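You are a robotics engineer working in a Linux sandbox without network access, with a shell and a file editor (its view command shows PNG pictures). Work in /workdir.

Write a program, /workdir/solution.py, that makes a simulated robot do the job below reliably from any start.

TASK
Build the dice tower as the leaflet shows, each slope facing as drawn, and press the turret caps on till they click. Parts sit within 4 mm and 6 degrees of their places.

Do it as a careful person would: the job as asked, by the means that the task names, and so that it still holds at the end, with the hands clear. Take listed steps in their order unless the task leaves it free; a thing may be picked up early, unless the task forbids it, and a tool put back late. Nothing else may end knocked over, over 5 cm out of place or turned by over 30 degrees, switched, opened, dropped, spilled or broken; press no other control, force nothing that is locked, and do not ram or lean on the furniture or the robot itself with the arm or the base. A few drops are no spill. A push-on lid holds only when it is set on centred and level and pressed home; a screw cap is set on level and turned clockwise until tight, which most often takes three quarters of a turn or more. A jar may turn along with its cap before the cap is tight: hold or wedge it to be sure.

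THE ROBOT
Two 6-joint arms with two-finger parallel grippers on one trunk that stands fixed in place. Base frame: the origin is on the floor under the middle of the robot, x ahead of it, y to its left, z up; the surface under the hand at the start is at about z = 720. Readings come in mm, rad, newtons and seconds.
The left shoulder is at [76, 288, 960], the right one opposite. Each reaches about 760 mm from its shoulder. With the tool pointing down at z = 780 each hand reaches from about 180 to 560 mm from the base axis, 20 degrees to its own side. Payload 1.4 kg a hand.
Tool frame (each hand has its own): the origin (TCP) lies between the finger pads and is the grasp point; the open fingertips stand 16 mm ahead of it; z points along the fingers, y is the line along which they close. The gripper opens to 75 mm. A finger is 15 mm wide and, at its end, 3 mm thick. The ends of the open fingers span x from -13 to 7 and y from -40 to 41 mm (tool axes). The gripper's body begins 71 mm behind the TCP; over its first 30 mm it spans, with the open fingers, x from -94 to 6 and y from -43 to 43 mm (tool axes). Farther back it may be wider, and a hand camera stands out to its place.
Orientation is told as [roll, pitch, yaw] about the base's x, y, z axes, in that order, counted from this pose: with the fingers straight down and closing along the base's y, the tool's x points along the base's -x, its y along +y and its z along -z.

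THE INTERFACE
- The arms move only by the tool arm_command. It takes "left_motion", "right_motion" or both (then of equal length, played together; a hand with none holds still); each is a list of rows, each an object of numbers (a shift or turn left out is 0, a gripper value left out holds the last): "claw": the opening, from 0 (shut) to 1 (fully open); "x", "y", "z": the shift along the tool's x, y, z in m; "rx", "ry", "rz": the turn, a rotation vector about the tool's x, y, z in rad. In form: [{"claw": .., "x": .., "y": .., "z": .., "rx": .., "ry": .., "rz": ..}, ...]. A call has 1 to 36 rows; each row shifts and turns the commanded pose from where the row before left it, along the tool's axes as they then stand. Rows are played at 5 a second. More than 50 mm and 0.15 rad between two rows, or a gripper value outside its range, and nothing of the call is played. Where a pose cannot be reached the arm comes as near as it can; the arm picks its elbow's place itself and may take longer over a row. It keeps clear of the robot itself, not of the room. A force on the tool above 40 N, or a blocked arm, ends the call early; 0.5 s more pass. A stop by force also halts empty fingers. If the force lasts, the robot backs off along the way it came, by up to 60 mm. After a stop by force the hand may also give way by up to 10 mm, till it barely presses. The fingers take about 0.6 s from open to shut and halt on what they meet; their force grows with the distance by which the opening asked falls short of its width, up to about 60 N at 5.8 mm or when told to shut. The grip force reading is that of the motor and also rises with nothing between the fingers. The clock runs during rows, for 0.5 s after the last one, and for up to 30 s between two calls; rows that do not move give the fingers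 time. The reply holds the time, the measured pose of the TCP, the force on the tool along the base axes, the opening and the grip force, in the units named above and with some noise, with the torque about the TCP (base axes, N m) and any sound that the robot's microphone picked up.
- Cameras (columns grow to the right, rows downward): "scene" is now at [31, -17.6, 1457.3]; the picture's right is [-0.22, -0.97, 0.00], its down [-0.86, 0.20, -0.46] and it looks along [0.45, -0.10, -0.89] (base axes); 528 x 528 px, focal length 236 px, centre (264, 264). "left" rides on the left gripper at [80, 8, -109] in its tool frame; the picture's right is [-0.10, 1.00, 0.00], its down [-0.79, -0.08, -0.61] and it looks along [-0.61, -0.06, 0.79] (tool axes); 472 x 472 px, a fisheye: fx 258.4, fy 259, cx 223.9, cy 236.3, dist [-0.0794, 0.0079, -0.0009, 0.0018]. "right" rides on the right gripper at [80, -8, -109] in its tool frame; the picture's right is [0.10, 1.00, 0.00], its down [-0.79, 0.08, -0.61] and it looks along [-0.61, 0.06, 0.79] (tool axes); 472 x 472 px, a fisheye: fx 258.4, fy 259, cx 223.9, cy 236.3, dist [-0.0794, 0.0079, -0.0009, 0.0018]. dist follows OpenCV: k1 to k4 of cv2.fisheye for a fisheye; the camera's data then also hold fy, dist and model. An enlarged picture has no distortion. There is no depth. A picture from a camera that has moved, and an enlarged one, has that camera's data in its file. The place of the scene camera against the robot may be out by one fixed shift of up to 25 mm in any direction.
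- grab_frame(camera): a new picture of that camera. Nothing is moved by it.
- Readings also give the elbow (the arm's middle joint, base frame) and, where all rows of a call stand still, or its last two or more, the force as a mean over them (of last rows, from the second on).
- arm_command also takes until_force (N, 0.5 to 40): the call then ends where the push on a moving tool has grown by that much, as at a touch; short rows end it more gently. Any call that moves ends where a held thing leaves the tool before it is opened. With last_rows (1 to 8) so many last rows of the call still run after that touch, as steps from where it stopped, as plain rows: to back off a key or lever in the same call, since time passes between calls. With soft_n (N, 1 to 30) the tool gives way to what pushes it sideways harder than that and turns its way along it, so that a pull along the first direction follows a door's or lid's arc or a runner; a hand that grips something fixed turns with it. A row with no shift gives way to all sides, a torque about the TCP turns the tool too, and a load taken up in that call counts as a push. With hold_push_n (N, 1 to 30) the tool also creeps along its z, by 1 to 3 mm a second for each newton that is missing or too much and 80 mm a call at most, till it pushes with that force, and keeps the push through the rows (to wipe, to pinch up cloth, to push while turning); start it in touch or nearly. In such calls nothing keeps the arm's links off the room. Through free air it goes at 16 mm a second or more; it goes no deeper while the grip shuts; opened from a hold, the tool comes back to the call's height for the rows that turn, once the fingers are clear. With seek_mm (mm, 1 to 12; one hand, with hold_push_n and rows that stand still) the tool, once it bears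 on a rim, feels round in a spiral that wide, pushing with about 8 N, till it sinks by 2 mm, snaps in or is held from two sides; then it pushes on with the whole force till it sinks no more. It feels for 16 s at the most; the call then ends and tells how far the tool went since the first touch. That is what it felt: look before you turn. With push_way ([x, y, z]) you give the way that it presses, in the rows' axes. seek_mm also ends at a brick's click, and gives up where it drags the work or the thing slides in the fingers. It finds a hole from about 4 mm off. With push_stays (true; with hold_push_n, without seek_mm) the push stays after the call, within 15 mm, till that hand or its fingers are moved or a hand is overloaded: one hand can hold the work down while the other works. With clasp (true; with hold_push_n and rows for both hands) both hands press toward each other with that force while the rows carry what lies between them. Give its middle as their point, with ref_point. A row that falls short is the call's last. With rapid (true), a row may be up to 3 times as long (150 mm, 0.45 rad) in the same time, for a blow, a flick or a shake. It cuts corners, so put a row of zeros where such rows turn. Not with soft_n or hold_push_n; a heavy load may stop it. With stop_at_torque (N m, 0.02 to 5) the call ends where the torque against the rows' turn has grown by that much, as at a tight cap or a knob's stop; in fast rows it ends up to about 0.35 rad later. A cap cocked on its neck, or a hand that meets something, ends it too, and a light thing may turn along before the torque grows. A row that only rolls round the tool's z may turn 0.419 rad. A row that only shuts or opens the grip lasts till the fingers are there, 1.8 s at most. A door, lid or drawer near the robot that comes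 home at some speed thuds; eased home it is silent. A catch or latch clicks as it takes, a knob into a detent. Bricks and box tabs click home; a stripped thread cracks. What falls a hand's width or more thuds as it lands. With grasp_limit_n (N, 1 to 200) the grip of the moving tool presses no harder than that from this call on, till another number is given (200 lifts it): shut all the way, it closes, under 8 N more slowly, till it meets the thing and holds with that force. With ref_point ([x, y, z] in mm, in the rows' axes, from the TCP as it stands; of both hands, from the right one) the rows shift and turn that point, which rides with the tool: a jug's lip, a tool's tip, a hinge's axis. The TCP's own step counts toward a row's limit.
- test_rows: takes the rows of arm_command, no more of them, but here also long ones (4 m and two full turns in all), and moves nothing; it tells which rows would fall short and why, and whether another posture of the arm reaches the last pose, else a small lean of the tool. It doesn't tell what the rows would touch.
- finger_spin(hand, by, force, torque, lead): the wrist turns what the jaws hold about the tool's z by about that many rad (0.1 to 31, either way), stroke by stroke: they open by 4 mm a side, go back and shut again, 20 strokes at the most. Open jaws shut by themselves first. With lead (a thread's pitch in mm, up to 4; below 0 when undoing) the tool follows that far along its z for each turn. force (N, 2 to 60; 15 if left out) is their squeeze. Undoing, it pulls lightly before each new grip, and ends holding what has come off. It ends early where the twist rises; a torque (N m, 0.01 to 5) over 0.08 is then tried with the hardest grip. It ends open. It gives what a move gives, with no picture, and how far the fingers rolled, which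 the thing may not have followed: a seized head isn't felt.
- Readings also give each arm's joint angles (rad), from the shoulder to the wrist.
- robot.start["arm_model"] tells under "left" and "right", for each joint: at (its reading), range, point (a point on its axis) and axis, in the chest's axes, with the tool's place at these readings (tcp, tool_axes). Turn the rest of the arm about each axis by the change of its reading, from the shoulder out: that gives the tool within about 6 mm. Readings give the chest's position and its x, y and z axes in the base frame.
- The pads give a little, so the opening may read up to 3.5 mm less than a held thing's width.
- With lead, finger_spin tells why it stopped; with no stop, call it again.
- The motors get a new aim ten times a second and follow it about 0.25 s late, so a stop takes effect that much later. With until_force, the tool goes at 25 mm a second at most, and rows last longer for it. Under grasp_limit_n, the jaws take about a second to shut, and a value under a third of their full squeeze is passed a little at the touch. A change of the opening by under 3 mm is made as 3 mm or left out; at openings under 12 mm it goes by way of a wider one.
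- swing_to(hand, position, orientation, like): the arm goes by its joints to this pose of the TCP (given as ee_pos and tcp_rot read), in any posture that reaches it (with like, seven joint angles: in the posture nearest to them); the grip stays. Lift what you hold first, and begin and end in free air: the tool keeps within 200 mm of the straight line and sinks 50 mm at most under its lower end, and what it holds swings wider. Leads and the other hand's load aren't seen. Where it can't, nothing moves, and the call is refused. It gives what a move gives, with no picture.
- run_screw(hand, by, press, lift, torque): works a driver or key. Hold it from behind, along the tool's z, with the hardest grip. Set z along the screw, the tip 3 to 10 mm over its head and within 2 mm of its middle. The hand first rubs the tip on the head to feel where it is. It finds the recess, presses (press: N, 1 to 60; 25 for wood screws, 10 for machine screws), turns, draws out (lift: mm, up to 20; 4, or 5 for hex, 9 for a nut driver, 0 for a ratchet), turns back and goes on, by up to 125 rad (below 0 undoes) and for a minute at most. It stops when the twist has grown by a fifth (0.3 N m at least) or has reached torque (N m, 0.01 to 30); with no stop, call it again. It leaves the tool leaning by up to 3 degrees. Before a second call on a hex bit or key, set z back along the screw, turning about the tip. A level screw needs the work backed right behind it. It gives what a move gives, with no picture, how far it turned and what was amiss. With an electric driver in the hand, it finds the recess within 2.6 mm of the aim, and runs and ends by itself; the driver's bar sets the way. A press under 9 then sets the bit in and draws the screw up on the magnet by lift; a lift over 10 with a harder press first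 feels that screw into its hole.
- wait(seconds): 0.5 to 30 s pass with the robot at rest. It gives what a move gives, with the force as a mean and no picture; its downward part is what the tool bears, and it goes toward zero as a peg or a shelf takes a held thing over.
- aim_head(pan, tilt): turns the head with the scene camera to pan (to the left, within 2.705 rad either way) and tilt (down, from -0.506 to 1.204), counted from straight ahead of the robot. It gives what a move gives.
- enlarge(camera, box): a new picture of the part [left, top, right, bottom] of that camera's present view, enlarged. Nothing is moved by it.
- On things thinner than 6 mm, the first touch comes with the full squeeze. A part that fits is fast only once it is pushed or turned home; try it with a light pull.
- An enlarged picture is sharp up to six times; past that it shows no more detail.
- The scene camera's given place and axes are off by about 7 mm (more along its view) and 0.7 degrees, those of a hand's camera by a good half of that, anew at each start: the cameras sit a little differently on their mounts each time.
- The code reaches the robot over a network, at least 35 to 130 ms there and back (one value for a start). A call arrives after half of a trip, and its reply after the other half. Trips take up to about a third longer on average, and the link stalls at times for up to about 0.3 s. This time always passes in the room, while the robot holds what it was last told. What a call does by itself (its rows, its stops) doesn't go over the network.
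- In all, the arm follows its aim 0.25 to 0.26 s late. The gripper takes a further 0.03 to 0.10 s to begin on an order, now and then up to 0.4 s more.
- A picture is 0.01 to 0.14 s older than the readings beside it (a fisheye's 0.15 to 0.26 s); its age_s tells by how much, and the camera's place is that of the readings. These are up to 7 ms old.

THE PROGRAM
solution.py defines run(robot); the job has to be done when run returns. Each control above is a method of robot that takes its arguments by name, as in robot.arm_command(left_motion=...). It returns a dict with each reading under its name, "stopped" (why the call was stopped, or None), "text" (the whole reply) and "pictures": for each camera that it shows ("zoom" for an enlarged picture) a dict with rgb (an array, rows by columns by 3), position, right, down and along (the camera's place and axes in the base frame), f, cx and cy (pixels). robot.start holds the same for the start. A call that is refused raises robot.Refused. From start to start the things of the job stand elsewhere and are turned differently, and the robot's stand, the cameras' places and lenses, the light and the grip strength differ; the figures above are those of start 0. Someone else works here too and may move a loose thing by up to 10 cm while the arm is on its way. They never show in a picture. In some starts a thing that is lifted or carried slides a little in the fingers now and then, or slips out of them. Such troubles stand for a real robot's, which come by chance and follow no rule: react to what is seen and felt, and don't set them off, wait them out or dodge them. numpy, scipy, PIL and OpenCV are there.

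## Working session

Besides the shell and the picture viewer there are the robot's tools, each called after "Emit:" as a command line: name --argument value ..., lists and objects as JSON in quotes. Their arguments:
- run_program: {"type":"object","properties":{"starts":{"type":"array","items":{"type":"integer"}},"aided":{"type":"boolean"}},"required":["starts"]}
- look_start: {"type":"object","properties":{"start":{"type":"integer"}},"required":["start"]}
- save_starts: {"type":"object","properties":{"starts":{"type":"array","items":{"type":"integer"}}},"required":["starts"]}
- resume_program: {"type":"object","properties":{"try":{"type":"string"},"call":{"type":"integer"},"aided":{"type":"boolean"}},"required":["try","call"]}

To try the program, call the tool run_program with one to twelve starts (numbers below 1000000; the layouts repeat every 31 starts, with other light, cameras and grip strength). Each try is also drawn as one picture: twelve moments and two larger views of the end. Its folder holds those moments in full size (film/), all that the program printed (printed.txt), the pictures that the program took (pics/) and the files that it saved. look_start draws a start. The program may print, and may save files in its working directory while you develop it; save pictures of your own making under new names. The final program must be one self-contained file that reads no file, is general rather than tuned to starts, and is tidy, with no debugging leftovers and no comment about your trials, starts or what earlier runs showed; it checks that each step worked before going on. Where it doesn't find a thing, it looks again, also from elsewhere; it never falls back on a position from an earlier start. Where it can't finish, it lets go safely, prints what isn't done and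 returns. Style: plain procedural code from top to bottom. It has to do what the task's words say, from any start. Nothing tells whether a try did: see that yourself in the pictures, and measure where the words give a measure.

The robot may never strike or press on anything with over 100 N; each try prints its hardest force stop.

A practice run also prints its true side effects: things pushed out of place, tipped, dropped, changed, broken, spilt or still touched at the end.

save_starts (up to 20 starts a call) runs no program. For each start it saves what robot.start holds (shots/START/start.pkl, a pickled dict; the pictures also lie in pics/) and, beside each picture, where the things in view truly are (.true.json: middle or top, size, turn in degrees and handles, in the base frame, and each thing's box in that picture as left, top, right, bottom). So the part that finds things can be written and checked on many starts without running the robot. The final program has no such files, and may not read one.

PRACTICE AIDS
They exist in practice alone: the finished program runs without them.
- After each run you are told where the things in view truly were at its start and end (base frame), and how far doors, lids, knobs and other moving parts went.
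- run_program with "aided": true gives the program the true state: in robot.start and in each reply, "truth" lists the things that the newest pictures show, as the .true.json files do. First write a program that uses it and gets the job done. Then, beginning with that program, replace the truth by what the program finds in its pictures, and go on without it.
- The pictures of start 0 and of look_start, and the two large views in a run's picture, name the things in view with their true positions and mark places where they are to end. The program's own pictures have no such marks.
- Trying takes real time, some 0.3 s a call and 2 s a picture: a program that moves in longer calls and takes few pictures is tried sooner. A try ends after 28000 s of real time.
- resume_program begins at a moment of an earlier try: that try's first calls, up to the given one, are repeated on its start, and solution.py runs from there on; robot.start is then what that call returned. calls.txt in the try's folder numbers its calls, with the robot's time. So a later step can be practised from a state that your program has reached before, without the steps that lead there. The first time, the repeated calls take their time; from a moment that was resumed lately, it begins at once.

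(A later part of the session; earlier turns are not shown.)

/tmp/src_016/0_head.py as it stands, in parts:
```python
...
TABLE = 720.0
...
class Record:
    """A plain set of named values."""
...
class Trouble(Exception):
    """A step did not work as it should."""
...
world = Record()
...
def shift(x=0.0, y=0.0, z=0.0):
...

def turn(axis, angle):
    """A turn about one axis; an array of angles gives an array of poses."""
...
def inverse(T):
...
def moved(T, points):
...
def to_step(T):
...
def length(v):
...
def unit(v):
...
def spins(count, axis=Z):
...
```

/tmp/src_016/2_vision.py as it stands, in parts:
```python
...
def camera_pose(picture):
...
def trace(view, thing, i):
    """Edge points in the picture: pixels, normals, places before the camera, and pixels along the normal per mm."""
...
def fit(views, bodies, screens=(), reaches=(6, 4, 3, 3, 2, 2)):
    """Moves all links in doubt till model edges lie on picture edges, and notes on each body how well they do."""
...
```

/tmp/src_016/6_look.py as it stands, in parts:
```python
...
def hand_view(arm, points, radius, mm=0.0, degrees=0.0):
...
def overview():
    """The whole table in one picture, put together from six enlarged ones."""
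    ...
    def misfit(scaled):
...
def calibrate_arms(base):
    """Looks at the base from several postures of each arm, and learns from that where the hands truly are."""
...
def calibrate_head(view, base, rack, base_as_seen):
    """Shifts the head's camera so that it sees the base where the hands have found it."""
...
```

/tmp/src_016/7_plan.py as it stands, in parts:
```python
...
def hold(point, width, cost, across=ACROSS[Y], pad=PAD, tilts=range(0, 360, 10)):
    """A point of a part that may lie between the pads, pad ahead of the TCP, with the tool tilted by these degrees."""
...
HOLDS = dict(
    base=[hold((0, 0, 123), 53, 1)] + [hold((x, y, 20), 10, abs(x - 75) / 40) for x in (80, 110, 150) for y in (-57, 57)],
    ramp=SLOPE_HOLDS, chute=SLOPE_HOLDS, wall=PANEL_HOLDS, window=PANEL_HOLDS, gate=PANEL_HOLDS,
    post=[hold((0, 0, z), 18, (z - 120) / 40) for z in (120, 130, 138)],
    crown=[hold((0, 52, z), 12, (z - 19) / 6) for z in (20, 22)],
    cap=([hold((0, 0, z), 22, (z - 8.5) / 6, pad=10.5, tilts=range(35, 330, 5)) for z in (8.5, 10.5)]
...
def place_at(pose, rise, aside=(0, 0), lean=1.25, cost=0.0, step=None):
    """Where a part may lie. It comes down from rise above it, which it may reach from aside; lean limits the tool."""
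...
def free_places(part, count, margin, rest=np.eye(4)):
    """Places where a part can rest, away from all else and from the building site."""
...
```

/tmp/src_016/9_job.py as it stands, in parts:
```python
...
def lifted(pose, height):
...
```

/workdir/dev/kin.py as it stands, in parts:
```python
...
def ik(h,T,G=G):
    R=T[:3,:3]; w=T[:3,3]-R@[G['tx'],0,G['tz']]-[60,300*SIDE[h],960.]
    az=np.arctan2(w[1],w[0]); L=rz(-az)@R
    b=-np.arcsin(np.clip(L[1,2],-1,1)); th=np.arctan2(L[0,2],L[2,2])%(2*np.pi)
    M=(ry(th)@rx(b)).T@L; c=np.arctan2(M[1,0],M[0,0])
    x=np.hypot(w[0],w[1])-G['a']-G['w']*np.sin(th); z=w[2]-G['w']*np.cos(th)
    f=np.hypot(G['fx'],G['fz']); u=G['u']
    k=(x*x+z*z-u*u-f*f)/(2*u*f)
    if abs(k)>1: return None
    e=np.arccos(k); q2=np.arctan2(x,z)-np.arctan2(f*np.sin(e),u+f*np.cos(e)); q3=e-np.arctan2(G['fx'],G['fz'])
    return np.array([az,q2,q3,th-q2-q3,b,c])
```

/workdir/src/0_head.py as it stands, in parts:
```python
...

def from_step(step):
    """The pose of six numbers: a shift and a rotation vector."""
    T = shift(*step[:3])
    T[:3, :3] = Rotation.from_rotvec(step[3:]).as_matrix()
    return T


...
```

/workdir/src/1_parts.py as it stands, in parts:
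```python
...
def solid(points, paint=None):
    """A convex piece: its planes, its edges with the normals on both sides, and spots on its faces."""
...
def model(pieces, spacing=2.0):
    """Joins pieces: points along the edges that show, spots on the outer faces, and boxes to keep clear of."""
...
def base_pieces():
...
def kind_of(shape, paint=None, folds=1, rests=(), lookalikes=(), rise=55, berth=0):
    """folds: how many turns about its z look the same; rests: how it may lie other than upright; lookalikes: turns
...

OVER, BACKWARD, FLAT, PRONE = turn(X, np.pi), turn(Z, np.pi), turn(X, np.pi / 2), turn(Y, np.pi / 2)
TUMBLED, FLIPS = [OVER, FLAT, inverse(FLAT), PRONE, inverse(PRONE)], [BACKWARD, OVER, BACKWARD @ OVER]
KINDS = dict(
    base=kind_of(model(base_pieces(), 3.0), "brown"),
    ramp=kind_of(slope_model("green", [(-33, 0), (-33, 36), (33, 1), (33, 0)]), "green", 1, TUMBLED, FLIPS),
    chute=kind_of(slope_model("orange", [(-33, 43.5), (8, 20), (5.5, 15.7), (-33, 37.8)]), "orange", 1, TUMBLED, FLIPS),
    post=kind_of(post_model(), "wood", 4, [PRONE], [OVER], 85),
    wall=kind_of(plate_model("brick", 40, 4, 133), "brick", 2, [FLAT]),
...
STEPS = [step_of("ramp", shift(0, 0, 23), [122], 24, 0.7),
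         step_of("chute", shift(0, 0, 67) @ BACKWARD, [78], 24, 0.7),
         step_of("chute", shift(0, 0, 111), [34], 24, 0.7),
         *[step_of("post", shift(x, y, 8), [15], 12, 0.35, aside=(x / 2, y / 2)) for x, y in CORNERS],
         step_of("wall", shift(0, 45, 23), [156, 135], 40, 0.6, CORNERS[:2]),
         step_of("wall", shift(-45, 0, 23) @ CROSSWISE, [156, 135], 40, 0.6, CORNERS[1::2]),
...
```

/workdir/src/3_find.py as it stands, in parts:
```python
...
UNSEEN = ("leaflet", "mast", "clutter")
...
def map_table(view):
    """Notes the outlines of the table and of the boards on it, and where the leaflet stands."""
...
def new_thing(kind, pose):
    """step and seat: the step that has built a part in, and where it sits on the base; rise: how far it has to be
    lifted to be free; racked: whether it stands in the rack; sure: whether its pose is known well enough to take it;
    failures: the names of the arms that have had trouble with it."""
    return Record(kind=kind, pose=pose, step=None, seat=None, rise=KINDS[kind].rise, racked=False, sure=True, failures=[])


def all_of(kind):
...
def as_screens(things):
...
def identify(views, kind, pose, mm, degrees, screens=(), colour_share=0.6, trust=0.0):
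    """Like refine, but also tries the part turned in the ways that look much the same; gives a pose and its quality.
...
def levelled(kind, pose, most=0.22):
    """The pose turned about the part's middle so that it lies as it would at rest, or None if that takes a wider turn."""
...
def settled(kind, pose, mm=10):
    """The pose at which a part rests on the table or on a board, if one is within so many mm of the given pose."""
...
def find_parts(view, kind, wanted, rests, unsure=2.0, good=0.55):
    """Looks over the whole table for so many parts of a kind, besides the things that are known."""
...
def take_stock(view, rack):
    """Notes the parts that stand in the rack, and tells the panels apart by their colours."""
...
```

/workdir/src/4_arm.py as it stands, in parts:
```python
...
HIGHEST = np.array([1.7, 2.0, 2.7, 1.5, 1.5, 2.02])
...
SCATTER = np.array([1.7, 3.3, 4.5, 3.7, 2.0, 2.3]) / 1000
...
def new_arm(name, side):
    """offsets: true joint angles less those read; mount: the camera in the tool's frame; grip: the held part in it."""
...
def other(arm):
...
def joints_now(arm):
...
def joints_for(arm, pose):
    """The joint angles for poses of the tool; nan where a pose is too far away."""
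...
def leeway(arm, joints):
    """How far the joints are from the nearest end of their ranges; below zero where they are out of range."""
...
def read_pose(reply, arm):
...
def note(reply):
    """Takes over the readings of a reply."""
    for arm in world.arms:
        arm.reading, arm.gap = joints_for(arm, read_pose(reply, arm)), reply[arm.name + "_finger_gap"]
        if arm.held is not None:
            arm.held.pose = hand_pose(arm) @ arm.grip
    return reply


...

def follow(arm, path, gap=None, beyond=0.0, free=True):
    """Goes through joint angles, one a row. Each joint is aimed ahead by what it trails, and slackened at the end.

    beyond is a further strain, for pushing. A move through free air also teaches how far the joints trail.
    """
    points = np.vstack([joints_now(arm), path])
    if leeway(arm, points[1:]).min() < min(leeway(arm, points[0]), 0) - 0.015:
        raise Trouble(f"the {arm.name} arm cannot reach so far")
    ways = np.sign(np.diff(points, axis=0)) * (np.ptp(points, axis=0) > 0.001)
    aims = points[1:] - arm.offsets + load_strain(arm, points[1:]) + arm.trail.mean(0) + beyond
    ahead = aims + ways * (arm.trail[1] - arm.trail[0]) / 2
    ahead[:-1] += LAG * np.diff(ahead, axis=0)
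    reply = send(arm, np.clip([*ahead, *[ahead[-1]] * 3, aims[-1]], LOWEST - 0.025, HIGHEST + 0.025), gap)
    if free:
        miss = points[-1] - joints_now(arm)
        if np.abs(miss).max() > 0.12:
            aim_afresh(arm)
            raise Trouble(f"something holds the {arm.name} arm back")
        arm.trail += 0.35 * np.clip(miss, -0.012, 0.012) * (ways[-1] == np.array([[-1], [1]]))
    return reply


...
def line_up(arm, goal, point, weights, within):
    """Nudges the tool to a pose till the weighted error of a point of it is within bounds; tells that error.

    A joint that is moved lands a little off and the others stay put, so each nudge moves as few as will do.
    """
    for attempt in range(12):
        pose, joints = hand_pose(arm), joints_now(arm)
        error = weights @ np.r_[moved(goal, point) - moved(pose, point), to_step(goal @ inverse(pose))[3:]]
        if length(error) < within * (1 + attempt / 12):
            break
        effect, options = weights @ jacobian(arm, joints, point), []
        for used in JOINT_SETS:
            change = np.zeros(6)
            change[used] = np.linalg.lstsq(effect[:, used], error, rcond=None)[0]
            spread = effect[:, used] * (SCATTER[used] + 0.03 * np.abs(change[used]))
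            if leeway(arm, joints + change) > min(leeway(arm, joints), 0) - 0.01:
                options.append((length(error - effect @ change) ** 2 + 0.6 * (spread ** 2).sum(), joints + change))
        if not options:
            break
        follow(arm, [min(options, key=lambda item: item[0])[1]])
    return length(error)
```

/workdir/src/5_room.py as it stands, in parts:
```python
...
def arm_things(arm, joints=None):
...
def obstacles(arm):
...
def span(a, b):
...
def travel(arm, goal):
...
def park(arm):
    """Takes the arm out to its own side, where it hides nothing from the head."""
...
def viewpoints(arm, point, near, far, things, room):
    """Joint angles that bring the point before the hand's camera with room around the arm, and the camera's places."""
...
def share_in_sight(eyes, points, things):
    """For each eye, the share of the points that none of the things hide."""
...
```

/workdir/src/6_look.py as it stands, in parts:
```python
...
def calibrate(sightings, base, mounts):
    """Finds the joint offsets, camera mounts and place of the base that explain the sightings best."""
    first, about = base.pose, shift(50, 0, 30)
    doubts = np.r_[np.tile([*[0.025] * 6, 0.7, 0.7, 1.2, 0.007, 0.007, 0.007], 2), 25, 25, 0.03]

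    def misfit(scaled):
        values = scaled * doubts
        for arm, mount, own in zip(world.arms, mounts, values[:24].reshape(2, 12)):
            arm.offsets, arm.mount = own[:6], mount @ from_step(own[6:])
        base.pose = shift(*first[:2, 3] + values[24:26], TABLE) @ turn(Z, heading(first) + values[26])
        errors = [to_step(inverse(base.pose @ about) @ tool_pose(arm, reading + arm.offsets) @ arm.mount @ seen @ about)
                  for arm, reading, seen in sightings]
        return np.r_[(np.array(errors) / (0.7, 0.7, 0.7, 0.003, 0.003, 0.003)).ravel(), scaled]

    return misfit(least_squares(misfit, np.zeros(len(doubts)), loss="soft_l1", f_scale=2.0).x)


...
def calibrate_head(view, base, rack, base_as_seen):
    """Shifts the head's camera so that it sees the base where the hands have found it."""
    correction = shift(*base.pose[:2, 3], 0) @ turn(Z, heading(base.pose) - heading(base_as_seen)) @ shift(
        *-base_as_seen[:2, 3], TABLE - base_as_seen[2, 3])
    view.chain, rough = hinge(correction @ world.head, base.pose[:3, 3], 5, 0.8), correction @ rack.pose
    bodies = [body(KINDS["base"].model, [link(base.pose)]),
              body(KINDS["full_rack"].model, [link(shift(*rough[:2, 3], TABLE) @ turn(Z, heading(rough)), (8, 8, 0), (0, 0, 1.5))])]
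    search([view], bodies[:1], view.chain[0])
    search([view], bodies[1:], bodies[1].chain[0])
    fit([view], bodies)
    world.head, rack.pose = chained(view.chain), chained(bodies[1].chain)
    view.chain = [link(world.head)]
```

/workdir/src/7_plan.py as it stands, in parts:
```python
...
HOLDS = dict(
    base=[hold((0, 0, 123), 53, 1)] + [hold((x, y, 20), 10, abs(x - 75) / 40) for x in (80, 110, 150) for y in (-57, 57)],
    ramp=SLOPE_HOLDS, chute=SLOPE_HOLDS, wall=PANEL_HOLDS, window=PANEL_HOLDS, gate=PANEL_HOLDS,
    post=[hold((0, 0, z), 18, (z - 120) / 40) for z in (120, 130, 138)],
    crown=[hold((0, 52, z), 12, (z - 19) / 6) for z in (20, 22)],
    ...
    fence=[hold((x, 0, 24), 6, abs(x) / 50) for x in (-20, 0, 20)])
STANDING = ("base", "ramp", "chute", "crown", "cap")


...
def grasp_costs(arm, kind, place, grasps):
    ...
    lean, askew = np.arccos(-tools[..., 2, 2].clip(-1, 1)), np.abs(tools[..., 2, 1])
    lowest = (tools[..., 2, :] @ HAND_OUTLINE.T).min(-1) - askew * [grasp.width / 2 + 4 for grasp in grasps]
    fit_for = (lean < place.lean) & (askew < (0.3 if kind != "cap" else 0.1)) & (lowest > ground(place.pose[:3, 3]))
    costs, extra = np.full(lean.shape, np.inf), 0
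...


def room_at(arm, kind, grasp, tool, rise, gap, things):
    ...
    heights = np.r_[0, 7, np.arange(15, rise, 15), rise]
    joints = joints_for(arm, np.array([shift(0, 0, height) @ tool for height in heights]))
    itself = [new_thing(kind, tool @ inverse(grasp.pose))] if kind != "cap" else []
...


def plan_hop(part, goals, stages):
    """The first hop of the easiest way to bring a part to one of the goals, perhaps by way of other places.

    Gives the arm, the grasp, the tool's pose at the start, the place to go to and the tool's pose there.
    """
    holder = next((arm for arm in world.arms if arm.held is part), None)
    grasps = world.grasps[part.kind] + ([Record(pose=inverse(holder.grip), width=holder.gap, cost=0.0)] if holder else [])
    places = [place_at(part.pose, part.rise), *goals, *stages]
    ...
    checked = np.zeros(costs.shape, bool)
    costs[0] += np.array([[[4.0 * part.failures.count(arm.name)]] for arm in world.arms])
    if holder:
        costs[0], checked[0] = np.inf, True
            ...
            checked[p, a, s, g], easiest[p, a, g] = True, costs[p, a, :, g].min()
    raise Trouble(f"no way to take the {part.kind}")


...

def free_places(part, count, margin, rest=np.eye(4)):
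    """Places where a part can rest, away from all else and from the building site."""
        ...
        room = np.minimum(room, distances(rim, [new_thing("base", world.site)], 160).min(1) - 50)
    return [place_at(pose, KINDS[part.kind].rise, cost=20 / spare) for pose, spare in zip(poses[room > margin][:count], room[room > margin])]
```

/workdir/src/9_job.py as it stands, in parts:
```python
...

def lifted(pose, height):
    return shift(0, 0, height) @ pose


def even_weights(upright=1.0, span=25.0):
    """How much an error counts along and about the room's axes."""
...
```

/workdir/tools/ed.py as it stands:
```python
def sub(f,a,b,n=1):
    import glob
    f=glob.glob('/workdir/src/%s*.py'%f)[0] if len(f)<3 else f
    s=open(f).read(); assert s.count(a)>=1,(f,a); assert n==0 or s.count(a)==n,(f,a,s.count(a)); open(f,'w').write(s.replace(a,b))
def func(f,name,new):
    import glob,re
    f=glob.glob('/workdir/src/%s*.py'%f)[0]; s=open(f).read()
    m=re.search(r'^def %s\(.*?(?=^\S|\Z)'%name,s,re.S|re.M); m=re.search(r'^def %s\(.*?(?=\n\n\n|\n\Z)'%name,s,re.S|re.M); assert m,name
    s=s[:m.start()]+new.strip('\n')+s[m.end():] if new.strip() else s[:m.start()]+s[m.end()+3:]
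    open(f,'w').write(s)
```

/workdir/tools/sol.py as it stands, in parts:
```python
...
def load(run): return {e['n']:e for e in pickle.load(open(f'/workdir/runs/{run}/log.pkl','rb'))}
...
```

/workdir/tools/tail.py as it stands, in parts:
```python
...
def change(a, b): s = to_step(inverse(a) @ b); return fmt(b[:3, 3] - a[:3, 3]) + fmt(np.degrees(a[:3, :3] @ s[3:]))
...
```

```bash
cd /workdir; cat tools/sol.py; cat > /tmp/lu.py <<'E'
import sys,pickle,numpy as np
sys.path.insert(0,'/workdir/tools')
from sol import *
run,a,b,side=sys.argv[1],int(sys.argv[2]),int(sys.argv[3]),sys.argv[4]
R=pickle.load(open('/workdir/runs/%s/readings.pkl'%run,'rb'))
arm=new_arm(side,1 if side=='left' else -1); k=0 if side=='left' else 1
last=None
np.set_printoptions(precision=1,suppress=True,linewidth=200)
for n,name,r,aims in R:
    if name=='truth' or not a<=n<=b: continue
    q=joints_for(arm,read_pose(r,arm))
    if last is not None: print(n,'dq',(q-last[0])*1e3,'daim',(aims[k]-last[1])*1e3,'aim-q',(aims[k]-q)*1e3,np.array(r[side+'_ee_pos']))
    last=q,aims[k]
E
python3 /tmp/lu.py 016_start1 443 470 right; grep -h "= line_up" runs/016_*/trace.txt | awk '{print $NF}' | sort -n | uniq -c | tr '\n' ' '
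```

```text
import os; os.environ['OPENBLAS_NUM_THREADS']='1'
import glob,pickle,time,sys,json
for _f in sorted(glob.glob('/workdir/src/[0-9]*.py')): exec(compile(open(_f).read(),_f,'exec'))
from mont import mont
np.set_printoptions(linewidth=200,suppress=True,precision=2)
def load(run): return {e['n']:e for e in pickle.load(open(f'/workdir/runs/{run}/log.pkl','rb'))}
def pic(e): return list(e['r']['pictures'].values())[0]
def draw(v,bodies,screens=(),scale=1,crop=None,im=None):
    if im is None: im=cv2.resize(np.ascontiguousarray(v.rgb[:,:,::-1]),None,fx=scale,fy=scale,interpolation=cv2.INTER_CUBIC)
    U=[]
    for b in bodies:
        i=seen_edges(v,b,[*bodies,*screens])
        if not len(i): continue
        u,n,_,_=trace(v,b,i); d,s=nearest_edge(v,u,n,2); U.append(u)
        for p,dd,ss in zip((u+.5)*scale-.5,d,s):
            cv2.circle(im,(int(round(p[0]*8)),int(round(p[1]*8))),5,(0,255,0) if abs(dd)<0.9 and ss>0.03 else (255,0,255),-1,cv2.LINE_AA,3)
    if crop and U:
        U=np.vstack(U)*scale; lo=np.maximum(U.min(0)-crop,0).astype(int); hi=(U.max(0)+crop).astype(int); im=im[lo[1]:hi[1],lo[0]:hi[0]]
    return im
NAMES={'dice tower base':'base','dice ramp':'ramp','dice chute':'chute','corner post':'post','wall panel':'wall','window panel':'window','gate panel':'gate','tower crown':'crown','end fence':'fence','turret cap':'cap'}
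def true_pose(t):
    k=NAMES[t['name']]; return k,shift(*t['centre'])@turn(Z,np.radians(t['yaw']))@shift(*-KINDS[k].model.middle)
def mosaic(L):
    T=[pic(e) for e in L.values() if e['tag']=='tile']; lo=np.min([(-t['cx'],-t['cy']) for t in T],0); hi=np.max([(528-t['cx'],528-t['cy']) for t in T],0)
    im=np.zeros((int(hi[1]-lo[1])+1,int(hi[0]-lo[0])+1,3),np.uint8)
    for t in T:
        M=np.array([[1,0,-t['cx']-lo[0]],[0,1,-t['cy']-lo[1]]]); cv2.warpAffine(t['rgb'],M,im.shape[1::-1],im,cv2.INTER_CUBIC,cv2.BORDER_TRANSPARENT)
    return {**T[0],'rgb':im,'cx':-lo[0],'cy':-lo[1]}
def load_world(st):
    d=pickle.load(open(f'/workdir/shots/world{st}.pkl','rb')); world.__dict__.update(d); world.things=[new_thing(t.kind,t.pose) for t in d['things']]+[new_thing('mast',shift(0,0,700))]
    world.arms=[new_arm('left',1),new_arm('right',-1)]; world.dice=np.random.default_rng(0)
    for a in world.arms: a.reading=np.array([0.9*a.side,0.3,1.4,1.3,0,0]); a.mount=shift(80,8*a.side,-109)
    if not hasattr(world,'grasps'): world.grasps={k:grasps_of(k) for k in HOLDS}
def unflat(x, seen):
    if x[0] == 'R':
        if x[2] not in seen: seen[x[2]] = Record(); seen[x[2]].__dict__.update({k: unflat(v, seen) for k, v in x[1].items()})
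        return seen[x[2]]
    if x[0] in 'LT': return (list if x[0] == 'L' else tuple)(unflat(v, seen) for v in x[1])
    return x[1]
def states(run):
    out=[]
    with open(f'/workdir/runs/{run}/states.pkl','rb') as f:
        while True:
            try: out.append(pickle.load(f))
            except EOFError: return out
class Replay:
    def __init__(s,run,n): s.run=run; s.n=n
    def enlarge(s,**k):
        s.n+=1; return {'pictures':{'zoom':saved_pic(s.run,s.n)}}
def saved_pic(run,n):
    calls=[int(l.split()[0]) for l in open(f'/workdir/runs/{run}/calls.txt') if 'enlarge' in l]
    files=sorted(glob.glob(f'/workdir/runs/{run}/pics/*_zoom.png'),key=lambda f:int(os.path.basename(f).split('_')[0]))
    p=files[calls.index(n)-len(calls)][:-4]; c=json.load(open(p+'.json')); c['rgb']=cv2.imread(p+'.png')[:,:,::-1].copy(); return c
def restore(run,s):
    w,args=unflat(s[4],{}); world.__dict__.update(w.__dict__); world.robot=Replay(run,s[0]); world.lenses=pickle.load(open(f'/workdir/runs/{run}/lenses.pkl','rb'))
    if not hasattr(world,'grasps'): world.grasps={k:grasps_of(k) for k in HOLDS}
    return args
def state_at(run,n,name): return [s for s in states(run) if s[0]==n and s[2]==name][-1]
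import builtins
LAST=Record(fit=None)
_fit0=fit
def fit(views,bodies,screens=(),*a,**k):
    _fit0(views,bodies,screens,*a,**k); LAST.fit=(views,bodies,screens); LAST.all=getattr(LAST,'all',[])[-30:]+[LAST.fit]
def overlays(f=None,scale=1.5):
    views,bodies,screens=f or LAST.fit; return [draw(v,bodies,screens,scale) for v in views]
445 dq [  0.4  -1.1   1.   -2.4  -4.2 -36.3] daim [  0.7   3.6  -7.8   3.5  -5.2 -35.4] aim-q [ -2.3 -14.3   1.6  -0.3  -0.2  -2.6] [ 467.8 -100.   884.6]
446 dq [ 0.6  2.2 -4.3  3.8  0.1 -6.2] daim [ 0.4 -1.4  1.  -2.4 -0.3 -9.2] aim-q [ -2.5 -17.8   6.9  -6.5  -0.6  -5.6] [ 467.7 -100.   884.7]
447 dq [ 0.6 -2.2  2.1 -1.8  0.3 -4.5] daim [ 0.6  1.2 -4.3  3.8  0.1 -1.4] aim-q [ -2.4 -14.5   0.5  -0.9  -0.9  -2.4] [ 467.6 -100.   885.1]
448 dq [ 0.6 -3.   2.3 -1.   0.8 -1.6] daim [ 0.6 -1.7  2.1 -1.8  0.3 -2.4] aim-q [ -2.5 -13.2   0.3  -1.7  -1.4  -3.2] [ 467.4 -100.   885.8]
449 dq [-2.2  0.6  0.3 -0.3 -2.8 -0.1] daim [ 0.6  0.7  2.3 -1.   0.8  1.8] aim-q [  0.4 -13.1   2.3  -2.4   2.3  -1.3] [ 467.6 -100.5  885.5]
450 dq [-0.2 -2.5  1.8 -1.3  1.4  6.5] daim [-2.2 -2.3  0.3 -0.4 -2.8  1.4] aim-q [ -1.7 -12.9   0.8  -1.4  -2.   -6.4] [ 467.8 -100.5  886.1]
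451 dq [-1.1  0.3 -1.   0.7  0.2  0.9] daim [-0.2  0.4  1.8 -1.3  1.4  5.2] aim-q [ -0.8 -12.9   3.6  -3.4  -0.7  -2.1] [ 468.1 -100.9  886.2]
452 dq [-0.1 -0.1  0.3 -0.5 -2.2 -0.1] daim [-1.1  0.3 -1.   0.7 -2.2 -1. ] aim-q [ -1.7 -12.4   2.3  -2.2  -0.7  -3. ] [ 468.  -100.6  886.2]
453 dq [0. 0. 0. 0. 0. 0.] daim [-0.1 -0.1  0.3 -0.5  0.1 -0.9] aim-q [ -1.9 -12.5   2.6  -2.7  -0.6  -3.9] [ 468.  -100.6  886.2]
454 dq [0. 0. 0. 0. 0. 0.] daim [0. 0. 0. 0. 0. 0.] aim-q [ -1.9 -12.5   2.6  -2.7  -0.6  -3.9] [ 468.  -100.6  886.2]
455 dq [0. 0. 0. 0. 0. 0.] daim [0. 0. 0. 0. 0. 0.] aim-q [ -1.9 -12.5   2.6  -2.7  -0.6  -3.9] [ 468.  -100.6  886.2]
459 dq [ 0.5 -0.   0.1 -0.   0.1  0.5] daim [0.  0.  0.  0.  0.  3.4] aim-q [ -2.3 -12.5   2.5  -2.7  -0.7  -0.9] [ 467.9 -100.4  886.2]
460 dq [0. 0. 0. 0. 0. 0.] daim [ 0.5 -0.   0.1 -0.   0.1 -1.7] aim-q [ -1.9 -12.5   2.6  -2.7  -0.6  -2.6] [ 467.9 -100.4  886.2]
461 dq [0. 0. 0. 0. 0. 0.] daim [0. 0. 0. 0. 0. 0.] aim-q [ -1.9 -12.5   2.6  -2.7  -0.6  -2.6] [ 467.9 -100.4  886.2]
462 dq [0. 0. 0. 0. 0. 0.] daim [0. 0. 0. 0. 0. 0.] aim-q [ -1.9 -12.5   2.6  -2.7  -0.6  -2.6] [ 467.9 -100.4  886.2]
463 dq [0. 0. 0. 0. 0. 0.] daim [0. 0. 0. 0. 0. 0.] aim-q [ -1.9 -12.5   2.6  -2.7  -0.6  -2.6] [ 467.9 -100.4  886.2]
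464 dq [0. 0. 0. 0. 0. 0.] daim [0. 0. 0. 0. 0. 0.] aim-q [ -1.9 -12.5   2.6  -2.7  -0.6  -2.6] [ 467.9 -100.4  886.2]
465 dq [0. 0. 0. 0. 0. 0.] daim [0. 0. 0. 0. 0. 0.] aim-q [ -1.9 -12.5   2.6  -2.7  -0.6  -2.6] [ 467.9 -100.4  886.2]
466 dq [0. 0. 0. 0. 0. 0.] daim [0. 0. 0. 0. 0. 0.] aim-q [ -1.9 -12.5   2.6  -2.7  -0.6  -2.6] [ 467.9 -100.4  886.2]
467 dq [0. 0. 0. 0. 0. 0.] daim [0. 0. 0. 0. 0. 0.] aim-q [ -1.9 -12.5   2.6  -2.7  -0.6  -2.6] [ 467.9 -100.4  886.2]
468 dq [0. 0. 0. 0. 0. 0.] daim [0. 0. 0. 0. 0. 0.] aim-q [ -1.9 -12.5   2.6  -2.7  -0.6  -2.6] [ 467.9 -100.4  886.2]
469 dq [0. 0. 0. 0. 0. 0.] daim [0. 0. 0. 0. 0. 0.] aim-q [ -1.9 -12.5   2.6  -2.7  -0.6  -2.6] [ 467.9 -100.4  886.2]
470 dq [0. 0. 0. 0. 0. 0.] daim [0. 0. 0. 0. 0. 0.] aim-q [ -1.9 -12.5   2.6  -2.7  -0.6  -2.6] [ 467.9 -100.4  886.2]
     48 0     120 1      58 2      35 3      20 4      15 5      14 6      12 7       9 8       7 9       7 10       3 11      56 12 
```

```bash
cd /workdir; cat > /tmp/st.py <<'E'
import glob,re,pickle,numpy as np
rows=[]
for f in sorted(glob.glob('runs/016_*/trace.txt')):
    for l in open(f):
        if '= look_at_work' in l:
            a=[tuple(map(int,x.split('/'))) for x in re.findall(r'\d+/\d+',l)]
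            rows+=[(f[5:15],int(l[:4]),k,*x) for k,x in enumerate(a[:-1])]
low=[r for r in rows if r[3]<50 and r[4]>100]
print(len(rows),len(low)); print([r for r in low if 'start2' not in r[0]][:40])
R=pickle.load(open('runs/016_start3/readings.pkl','rb'))
for n,name,r,a in R:
    if name!='truth' and 199<=n<=203: print(n,name,r['left_finger_gap'],r['left_gripper_force'])
R=pickle.load(open('runs/016_start5/readings.pkl','rb'))
for n,name,r,a in R:
    if name!='truth' and 822<=n<=828: print(n,name,r['right_finger_gap'],r['right_ee_pos'],r['right_contact_force'])
E
python3 /tmp/st.py; grep -h "set_fingers 0.0" runs/016_*/trace.txt | awk '{print $NF}' | sort -n | uniq -c | awk '{printf "%s:%s ",$2,$1}'; cat tools/dry.py
```

```text
1703 44
[]
200 arm_command 0.0 45.9
201 swing_to 0.0 45.9
203 arm_command 12.9 0.1
822 arm_command 31.9 [372.2, -133.1, 906.5] [-0.5, 0.3, -0.4]
824 arm_command 31.9 [372.7, -133.3, 906.6] [0.2, 0.3, -0.2]
825 arm_command 11.1 [372.5, -133.3, 906.6] [1.1, -0.3, 0.8]
826 arm_command 0.0 [374.7, -132.2, 965.8] [0.3, 0.0, -2.3]
827 swing_to 0.0 [375.0, -133.1, 965.5] [-0.6, -1.0, -1.2]
828 arm_command 0.0 [375.0, -133.1, 965.5] [-1.2, 0.1, 0.0]
2.9:6 3.0:5 3.1:1 3.2:1 9.8:7 9.9:4 10.0:1 11.0:2 11.1:1 11.2:1 11.3:1 17.0:1 17.2:17 17.3:1 17.4:1 17.5:1 20.3:1 52.6:1 57.1:2 57.2:3 57.3:8 57.4:7 57.5:5 57.6:1 65.2:2 from sol import *
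def dry(st,site,verbose=False):
    load_world(st); base=all_of('base')[0]; base.pose=world.site=site; out=[]
    for t in world.things: t.racked=t.kind in ('post','fence',*PANELS)
    world.things=[t for t in world.things if t.kind not in('ramp','chute','crown','cap')]
    for step in STEPS:
        loose=[t for t in all_of(step.kind) if t.seat is None]
        if loose: part=loose[0]
        res='------'
        for p in ([None] if loose else [shift(340,300,720)@turn(Z,0.7),shift(330,60,720)@turn(Z,2.7),shift(250,-200,720)@turn(Z,-1.7),shift(330,60,720)@turn(Z,-.3)]):
            if p is not None: part=new_thing(step.kind,p); part.pose[2,3]=ground(p[:3,3])
            try:
                arm,g,a,place,b=plan_hop(part,[seat_place(step,site)],[])
                q=joints_for(arm,np.array([b,shift(*place.aside,place.rise)@b,a]))
                res='%s%2.0f/%2.0f'%(arm.name[0],leeway(arm,q).min()*100,np.degrees(np.arccos(-b[2,2]))); break
            except Trouble as e: pass
        if not loose: world.things.append(part)
        out.append(res); part.pose=site@step.seat; part.seat=step.seat
    return out
if __name__=='__main__':
    for x,y,a in eval(sys.argv[2]):
        t0=time.time(); print(x,y,a,' '.join(dry(int(sys.argv[1]),shift(x,y,720)@turn(Z,a))),'%.0fs'%(time.time()-t0))
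```

```bash
cd /workdir/tools; cat > /tmp/e1.py <<'E'
import sys; sys.path.insert(0,'/workdir/tools')
from ed import *
# ---- arm
sub('4','def follow(arm, path, gap=None, beyond=0.0, free=True):','def follow(arm, path, beyond=0.0, free=True):')
sub('4',"LOWEST - 0.025, HIGHEST + 0.025), gap)","LOWEST - 0.025, HIGHEST + 0.025))")
sub('4','''    """Takes over the readings of a reply."""
''','''    """Takes over the readings of a reply."""
    world.clicks += "click" in reply["text"]
''')
sub('4','''            spread = effect[:, used] * (SCATTER[used] + 0.03 * np.abs(change[used]))
            if leeway(arm, joints + change) > min(leeway(arm, joints), 0) - 0.01:
                options.append((length(error - effect @ change) ** 2 + 0.6 * (spread ** 2).sum(), joints + change))
''','''            left, spread = length(error - effect @ change), effect[:, used] * (SCATTER[used] + 0.03 * np.abs(change[used]))
            if left < 0.75 * length(error) and leeway(arm, joints + change) > min(leeway(arm, joints), 0) - 0.01:
                options.append((left ** 2 + 0.6 * (spread ** 2).sum(), joints + change))
''')
# ---- find
sub('3','''    lifted to be free; racked: whether it stands in the rack; sure: whether its pose is known well enough to take it;
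    failures: the names of the arms that have had trouble with it."""
    return Record(kind=kind, pose=pose, step=None, seat=None, rise=KINDS[kind].rise, racked=False, sure=True, failures=[])''',
'''    lifted to be free; racked: whether it stands in the rack; sure: whether its pose is known well enough to take it;
    home: where it was last taken from; failures: the names of the arms that have had trouble with it."""
    return Record(kind=kind, pose=pose, step=None, seat=None, rise=KINDS[kind].rise, racked=False, sure=True, home=pose,
                  failures=[])''')
# ---- head
sub('0','''def from_step(step):''','''def lifted(pose, height):
    return shift(0, 0, height) @ pose


def from_step(step):''')
func('9','lifted','')
# ---- look
sub('6','''    return misfit(least_squares(misfit, np.zeros(len(doubts)), loss="soft_l1", f_scale=2.0).x)''',
'''    if np.abs(misfit(least_squares(misfit, np.zeros(len(doubts)), loss="soft_l1", f_scale=2.0).x)).max() > 9:
        raise Trouble("the sightings of the base do not agree")''')
sub('6','''    fit([view], bodies)
    world.head''','''    fit([view], bodies)
    if min(item.agree for item in bodies) < 0.45:
        raise Trouble("the head does not see the base and the rack where they were")
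    world.head''')
# ---- plan
sub('7','''    base=[hold((0, 0, 123), 53, 1)] + [hold((x, y, 20)''','''    base=[hold((x, y, 20)''')
sub('7','''    post=[hold((0, 0, z), 18, (z - 120) / 40) for z in (120, 130, 138)],''',
'''    post=([hold((0, 0, z), 18, (z - 120) / 40) for z in (120, 130, 138)]
          + [hold((2, 0, z), 18, 3 + (125 - z) / 30, pad=11) for z in (60, 125)]),''')
sub('7','''STANDING = ("base", "ramp", "chute", "crown", "cap")
''','''# How a part may be set down on its way, to be taken anew.
STAGES = dict(base=[UPRIGHT], ramp=[UPRIGHT, PRONE, inverse(PRONE)], chute=[UPRIGHT, PRONE, inverse(PRONE)],
              post=[PRONE], crown=[UPRIGHT], cap=[UPRIGHT, PRONE])
''')
sub('1','''OVER, BACKWARD, FLAT, PRONE = turn(X, np.pi)''','''UPRIGHT, OVER, BACKWARD, FLAT, PRONE = np.eye(4), turn(X, np.pi)''')
sub('7','''askew * [grasp.width / 2 + 4 for grasp in grasps]
    fit_for = (lean < place.lean) & (askew < (0.3 if kind != "cap" else 0.1)) &''','''askew * [grasp.width / 2 + 7 for grasp in grasps]
    fit_for = (lean < place.lean) & (askew < (0.65 if kind != "cap" else 0.1)) &''')
sub('7','''    Gives the arm, the grasp, the tool's pose at the start, the place to go to and the tool's pose there.
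    """
    holder = next((arm for arm in world.arms if arm.held is part), None)
''','''    Gives the arm, the grasp, the tool's pose at the start, the place to go to and the tool's pose there; or None.
    """
    holder = holder_of(part)
''')
sub('7','''    costs[0] += np.array([[[4.0 * part.failures.count(arm.name)]] for arm in world.arms])
''','''    costs[0] += np.array([[[1.5 * part.failures.count(arm.name)]] for arm in world.arms])
    costs += world.dice.uniform(0, min(len(part.failures), 3) * 0.6, len(grasps))
''')
sub('7','''    raise Trouble(f"no way to take the {part.kind}")
''','''    return None
''')
sub('7','''def plan_hop(''','''def holder_of(part):
    return next((arm for arm in world.arms if arm.held is part), None)


def plan_hop(''')
sub('7','def free_places(part, count, margin, rest=np.eye(4)):','def free_places(part, count, margin, rest=UPRIGHT):')
sub('7','''    return [place_at(pose, KINDS[part.kind].rise, cost=20 / spare) for pose, spare in zip(poses[room > margin][:count], room[room > margin])]
''','''    return [place_at(poses[k], KINDS[part.kind].rise, cost=20 / room[k]) for k in np.flatnonzero(room > margin)[:count]]


def stages_for(part):
    """Places to set a part down on its way. Caps apart, one that stands upright is kept so."""
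    rests = [rest for rest in STAGES.get(part.kind, []) if rest is UPRIGHT or part.kind == "cap" or part.pose[2, 2] < 0.9]
    return [place for rest in rests for place in free_places(part, 40, 25 if part.kind == "base" else 40, rest)]
''')
sub('7','np.array([shift(0, 0, height) @ tool for height in heights])','np.array([lifted(tool, height) for height in heights])')
E
python3 /tmp/e1.py; cd ..; cat > src/8_track.py <<'E'


# ---------------------------------------------------------------- keeping track of the parts

def the_base():
    return all_of("base")[0]


def built_in():
    return [thing for thing in world.things if thing.step]


def open_steps():
    return [step for step in STEPS if all(part.step is not step for part in built_in())]


def loose_parts():
    return [thing for thing in world.things
            if thing.kind in HOLDS and thing.kind != "base" and not thing.step and not holder_of(thing)]


def set_pose(part, pose):
    part.pose = pose
    if part.kind == "base":
        for thing in built_in():
            thing.pose = pose @ thing.seat


def middle_of(part):
    return moved(part.pose, KINDS[part.kind].model.middle)


def marks_on(part):
    edges = KINDS[part.kind].model.edges
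    return moved(part.pose, edges[::len(edges) // 40 + 1])


def screens_besides(*parts):
    things = world.things + [thing for arm in world.arms for thing in arm_things(arm)]
    return as_screens([thing for thing in things if thing not in parts])


def gap_between(kind, a, b):
    """How far apart two poses of a part are in mm and degrees, counting turns that look the same as none."""
    middle = KINDS[kind].model.middle
    angle = min(length(to_step(inverse(a @ spin) @ b)[3:]) for spin in spins(KINDS[kind].folds))
    if KINDS[kind].folds > 4:
        angle = np.arccos(min(a[:3, 2] @ b[:3, 2], 1))
    return length(moved(a, middle) - moved(b, middle)), np.degrees(angle)


def find_again(view, part, mm, degrees, good=0.55, trust=0.035):
    """Looks for a part near where it was, first as lying level, then a little farther off; tells whether it is there."""
    screens, tries = screens_besides(part), [(part.pose, mm, degrees, good), (part.pose, np.multiply(3, mm), 3 * degrees, good)]
    level = levelled(part.kind, part.pose)
    if level is not None and not part.racked:
        tries.insert(0, (level, mm, (0.6, 0.6, degrees), good + 0.1))
    for *doubts, enough in tries:
        pose, quality = identify([view], part.kind, *doubts, screens, 0.25, 1 if part.racked else trust)
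        if quality > enough:
            set_pose(part, pose)
            return True
    return False


def look_at_part(arm, part, mm, degrees, trust=1.0):
    view = hand_view(arm, moved(part.pose, KINDS[part.kind].model.corners), 6 + 3 * np.max(mm))
    return find_again(view, part, mm, degrees, trust=trust)


def watch(arm, part, marks, first_eye, more=()):
    """Brings a hand to where its camera sees the marks on a part best, and from another side than a first eye does.

    more: further things to keep clear of. Tells whether there is such a place.
    """
    point = marks.mean(0)
    options, eyes = viewpoints(arm, point, 190, 380, [*obstacles(arm), *more], 50)
    if len(options):
        screens = [thing for thing in [*world.things, *more] if thing is not part and thing.kind not in UNSEEN]
        worth = (share_in_sight(eyes, marks, screens) + 0.5 * length(np.cross(unit(eyes - point), unit(first_eye - point)))
                 - length(eyes - point) / 900 - span(options, joints_now(arm)) / 6000)
        travel(arm, options[worth.argmax()])
    return len(options) > 0


def look_closely(part):
    """Checks with a hand's camera a part whose pose is in doubt: it may lie nearer to the head or farther from it."""
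    point, eye = middle_of(part), world.head[:3, 3]
    for arm in sorted(world.arms, key=lambda arm: length(point - arm.root[:3, 3])):
        park(other(arm))
        if watch(arm, part, marks_on(part), eye):
            view, screens = hand_view(arm, point, KINDS[part.kind].model.radius + 45), screens_besides(part)
            fits = [identify([view], part.kind, shift(*unit(eye - point) * nearer) @ part.pose, 4, 5, screens, 0.25, 0.035)
                    for nearer in (0, 14, -14, 28, -28)]
            pose, quality = max(fits, key=lambda item: item[1])
            if quality > 0.55:
                part.pose, part.sure = pose, True
                return
    world.things.remove(part)
    world.mirages.append(part)
    raise Trouble(f"the {part.kind} is not where it seemed to be")


def search_for(view, kind, rests, good=0.55):
    """Looks for the parts of a kind that are not accounted for, resting in one of the given ways."""
    missing = sum(step.kind == kind for step in STEPS) - len(all_of(kind))
    for part in find_parts(view, kind, missing, rests, good=good) if missing > 0 else []:
        part.pose, part.sure = settled(kind, part.pose), False
        world.things.append(part)
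        find_again(view, part, (3, 3, 0.5), 2)


def search_table(view):
    for kind in ("crown", "chute", "ramp", "cap", "post", "fence", "gate", "wall", "window"):
        upright, *others = KINDS[kind].rests
        for rests in ([upright, *others],) if kind == "cap" else ([upright], others):
            search_for(view, kind, rests)


def hunt(kind):
    """Looks for a lost part that may lean or lie on something: with the head, then with the hands' cameras."""
    rests, known = KINDS[kind].rests, len(all_of(kind))
    rests = [lifted(rest, height) for rest in rests for height in (0, 12, 25)] + [
        turn(axis, angle) @ rest for rest in rests for axis in (X, Y) for angle in (-0.7, -0.3, 0.3, 0.7)]
    for arm in world.arms:
        park(arm)
    search_for(overview(), kind, rests, 0.5)
    for (x, y), arm in product(((480, 80), (330, 330), (560, 330), (260, 30)), world.arms):
        if len(all_of(kind)) > known:
            return
        park(other(arm))
        point = np.array([x, y * arm.side, TABLE])
        postures, eyes = viewpoints(arm, point, 300, 420, obstacles(arm), 50)
        if len(postures):
            travel(arm, postures[(unit(eyes - point)[:, 2] + world.dice.uniform(0, 0.3, len(eyes))).argmax()])
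            search_for(hand_view(arm, point, 230), kind, rests, 0.5)
    if len(all_of(kind)) == known:
        world.mirages = []
        raise Trouble(f"a {kind} is missing")


def find_tower(view):
    """Looks over the whole table for the base with all that has been built on it."""
    base, parts = the_base(), built_in()
    pieces = [solid(moved(part.seat, piece.points), piece.paint) for part in parts for piece in KINDS[part.kind].model.solids]
    KINDS["tower"] = kind_of(model(base_pieces() + pieces, 4.0), "brown")
    known = world.things
    world.things = [thing for thing in known if thing.kind in ("rack", "leaflet")]
    found = find_parts(view, "tower", 1, [UPRIGHT], 4)
    world.things = known
    if not found:
        raise Trouble("the base is not to be seen")
    set_pose(base, found[0].pose)


def survey():
    """With the arms out of the way, checks where everything is and looks for what has gone astray."""
    for arm in world.arms:
        park(arm)
    view = overview()
    if not holder_of(the_base()) and not find_again(view, the_base(), (3, 3, 1), 1):
        find_tower(view)
    for part in loose_parts():
        before, screens = part.pose, [thing for thing in world.things if thing is not part and thing.kind not in UNSEEN]
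        if find_again(view, part, (3, 3, 1.5), 2.5, 0.5):
            if np.all(np.less(gap_between(part.kind, before, part.pose), (7, 6))):
                part.pose = before
            else:
                part.sure = part.racked = False
        elif (part.failures or not part.racked) and share_in_sight(world.head[None, :3, 3], marks_on(part), screens)[0] > 0.6:
            world.things.remove(part)
    search_table(view)


def first_survey(tilt):
    """Finds the base and the rack, calibrates the arms and the cameras on them, and finds the loose parts."""
    for arm in world.arms:
        park(arm)
    world.things = all_of("mast")
    world.robot.aim_head(pan=0.0, tilt=tilt)
    note(world.robot.wait(seconds=0.5))
    world.head = camera_pose(world.robot.grab_frame(camera="scene")["pictures"]["scene"])
    view = overview()
    map_table(view)
    found = [part for kind in ("base", "full_rack") for part in find_parts(view, kind, 1, [UPRIGHT], 12)]
    if len(found) < 2:
        raise Trouble("the base and the rack are not to be seen")
    base, rack = found
    base_as_seen, clutter = base.pose, new_thing("clutter", shift(0, 0, TABLE))
    world.things += [base, rack, clutter]
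    calibrate_arms(base)
    view = overview()
    calibrate_head(view, base, rack, base_as_seen)
    world.things.remove(clutter)
    rack.kind = "rack"
    map_table(view)
    take_stock(view, rack)
    search_table(view)
    for part in loose_parts():
        part.sure = True


def get_bearings():
    for tilt in (1.0, 0.92, 1.08, 1.0):
        try:
            return first_survey(tilt)
        except Trouble as trouble:
            print(trouble)
    raise Trouble("the parts are not to be seen")
E
```

```text
(no output)
```

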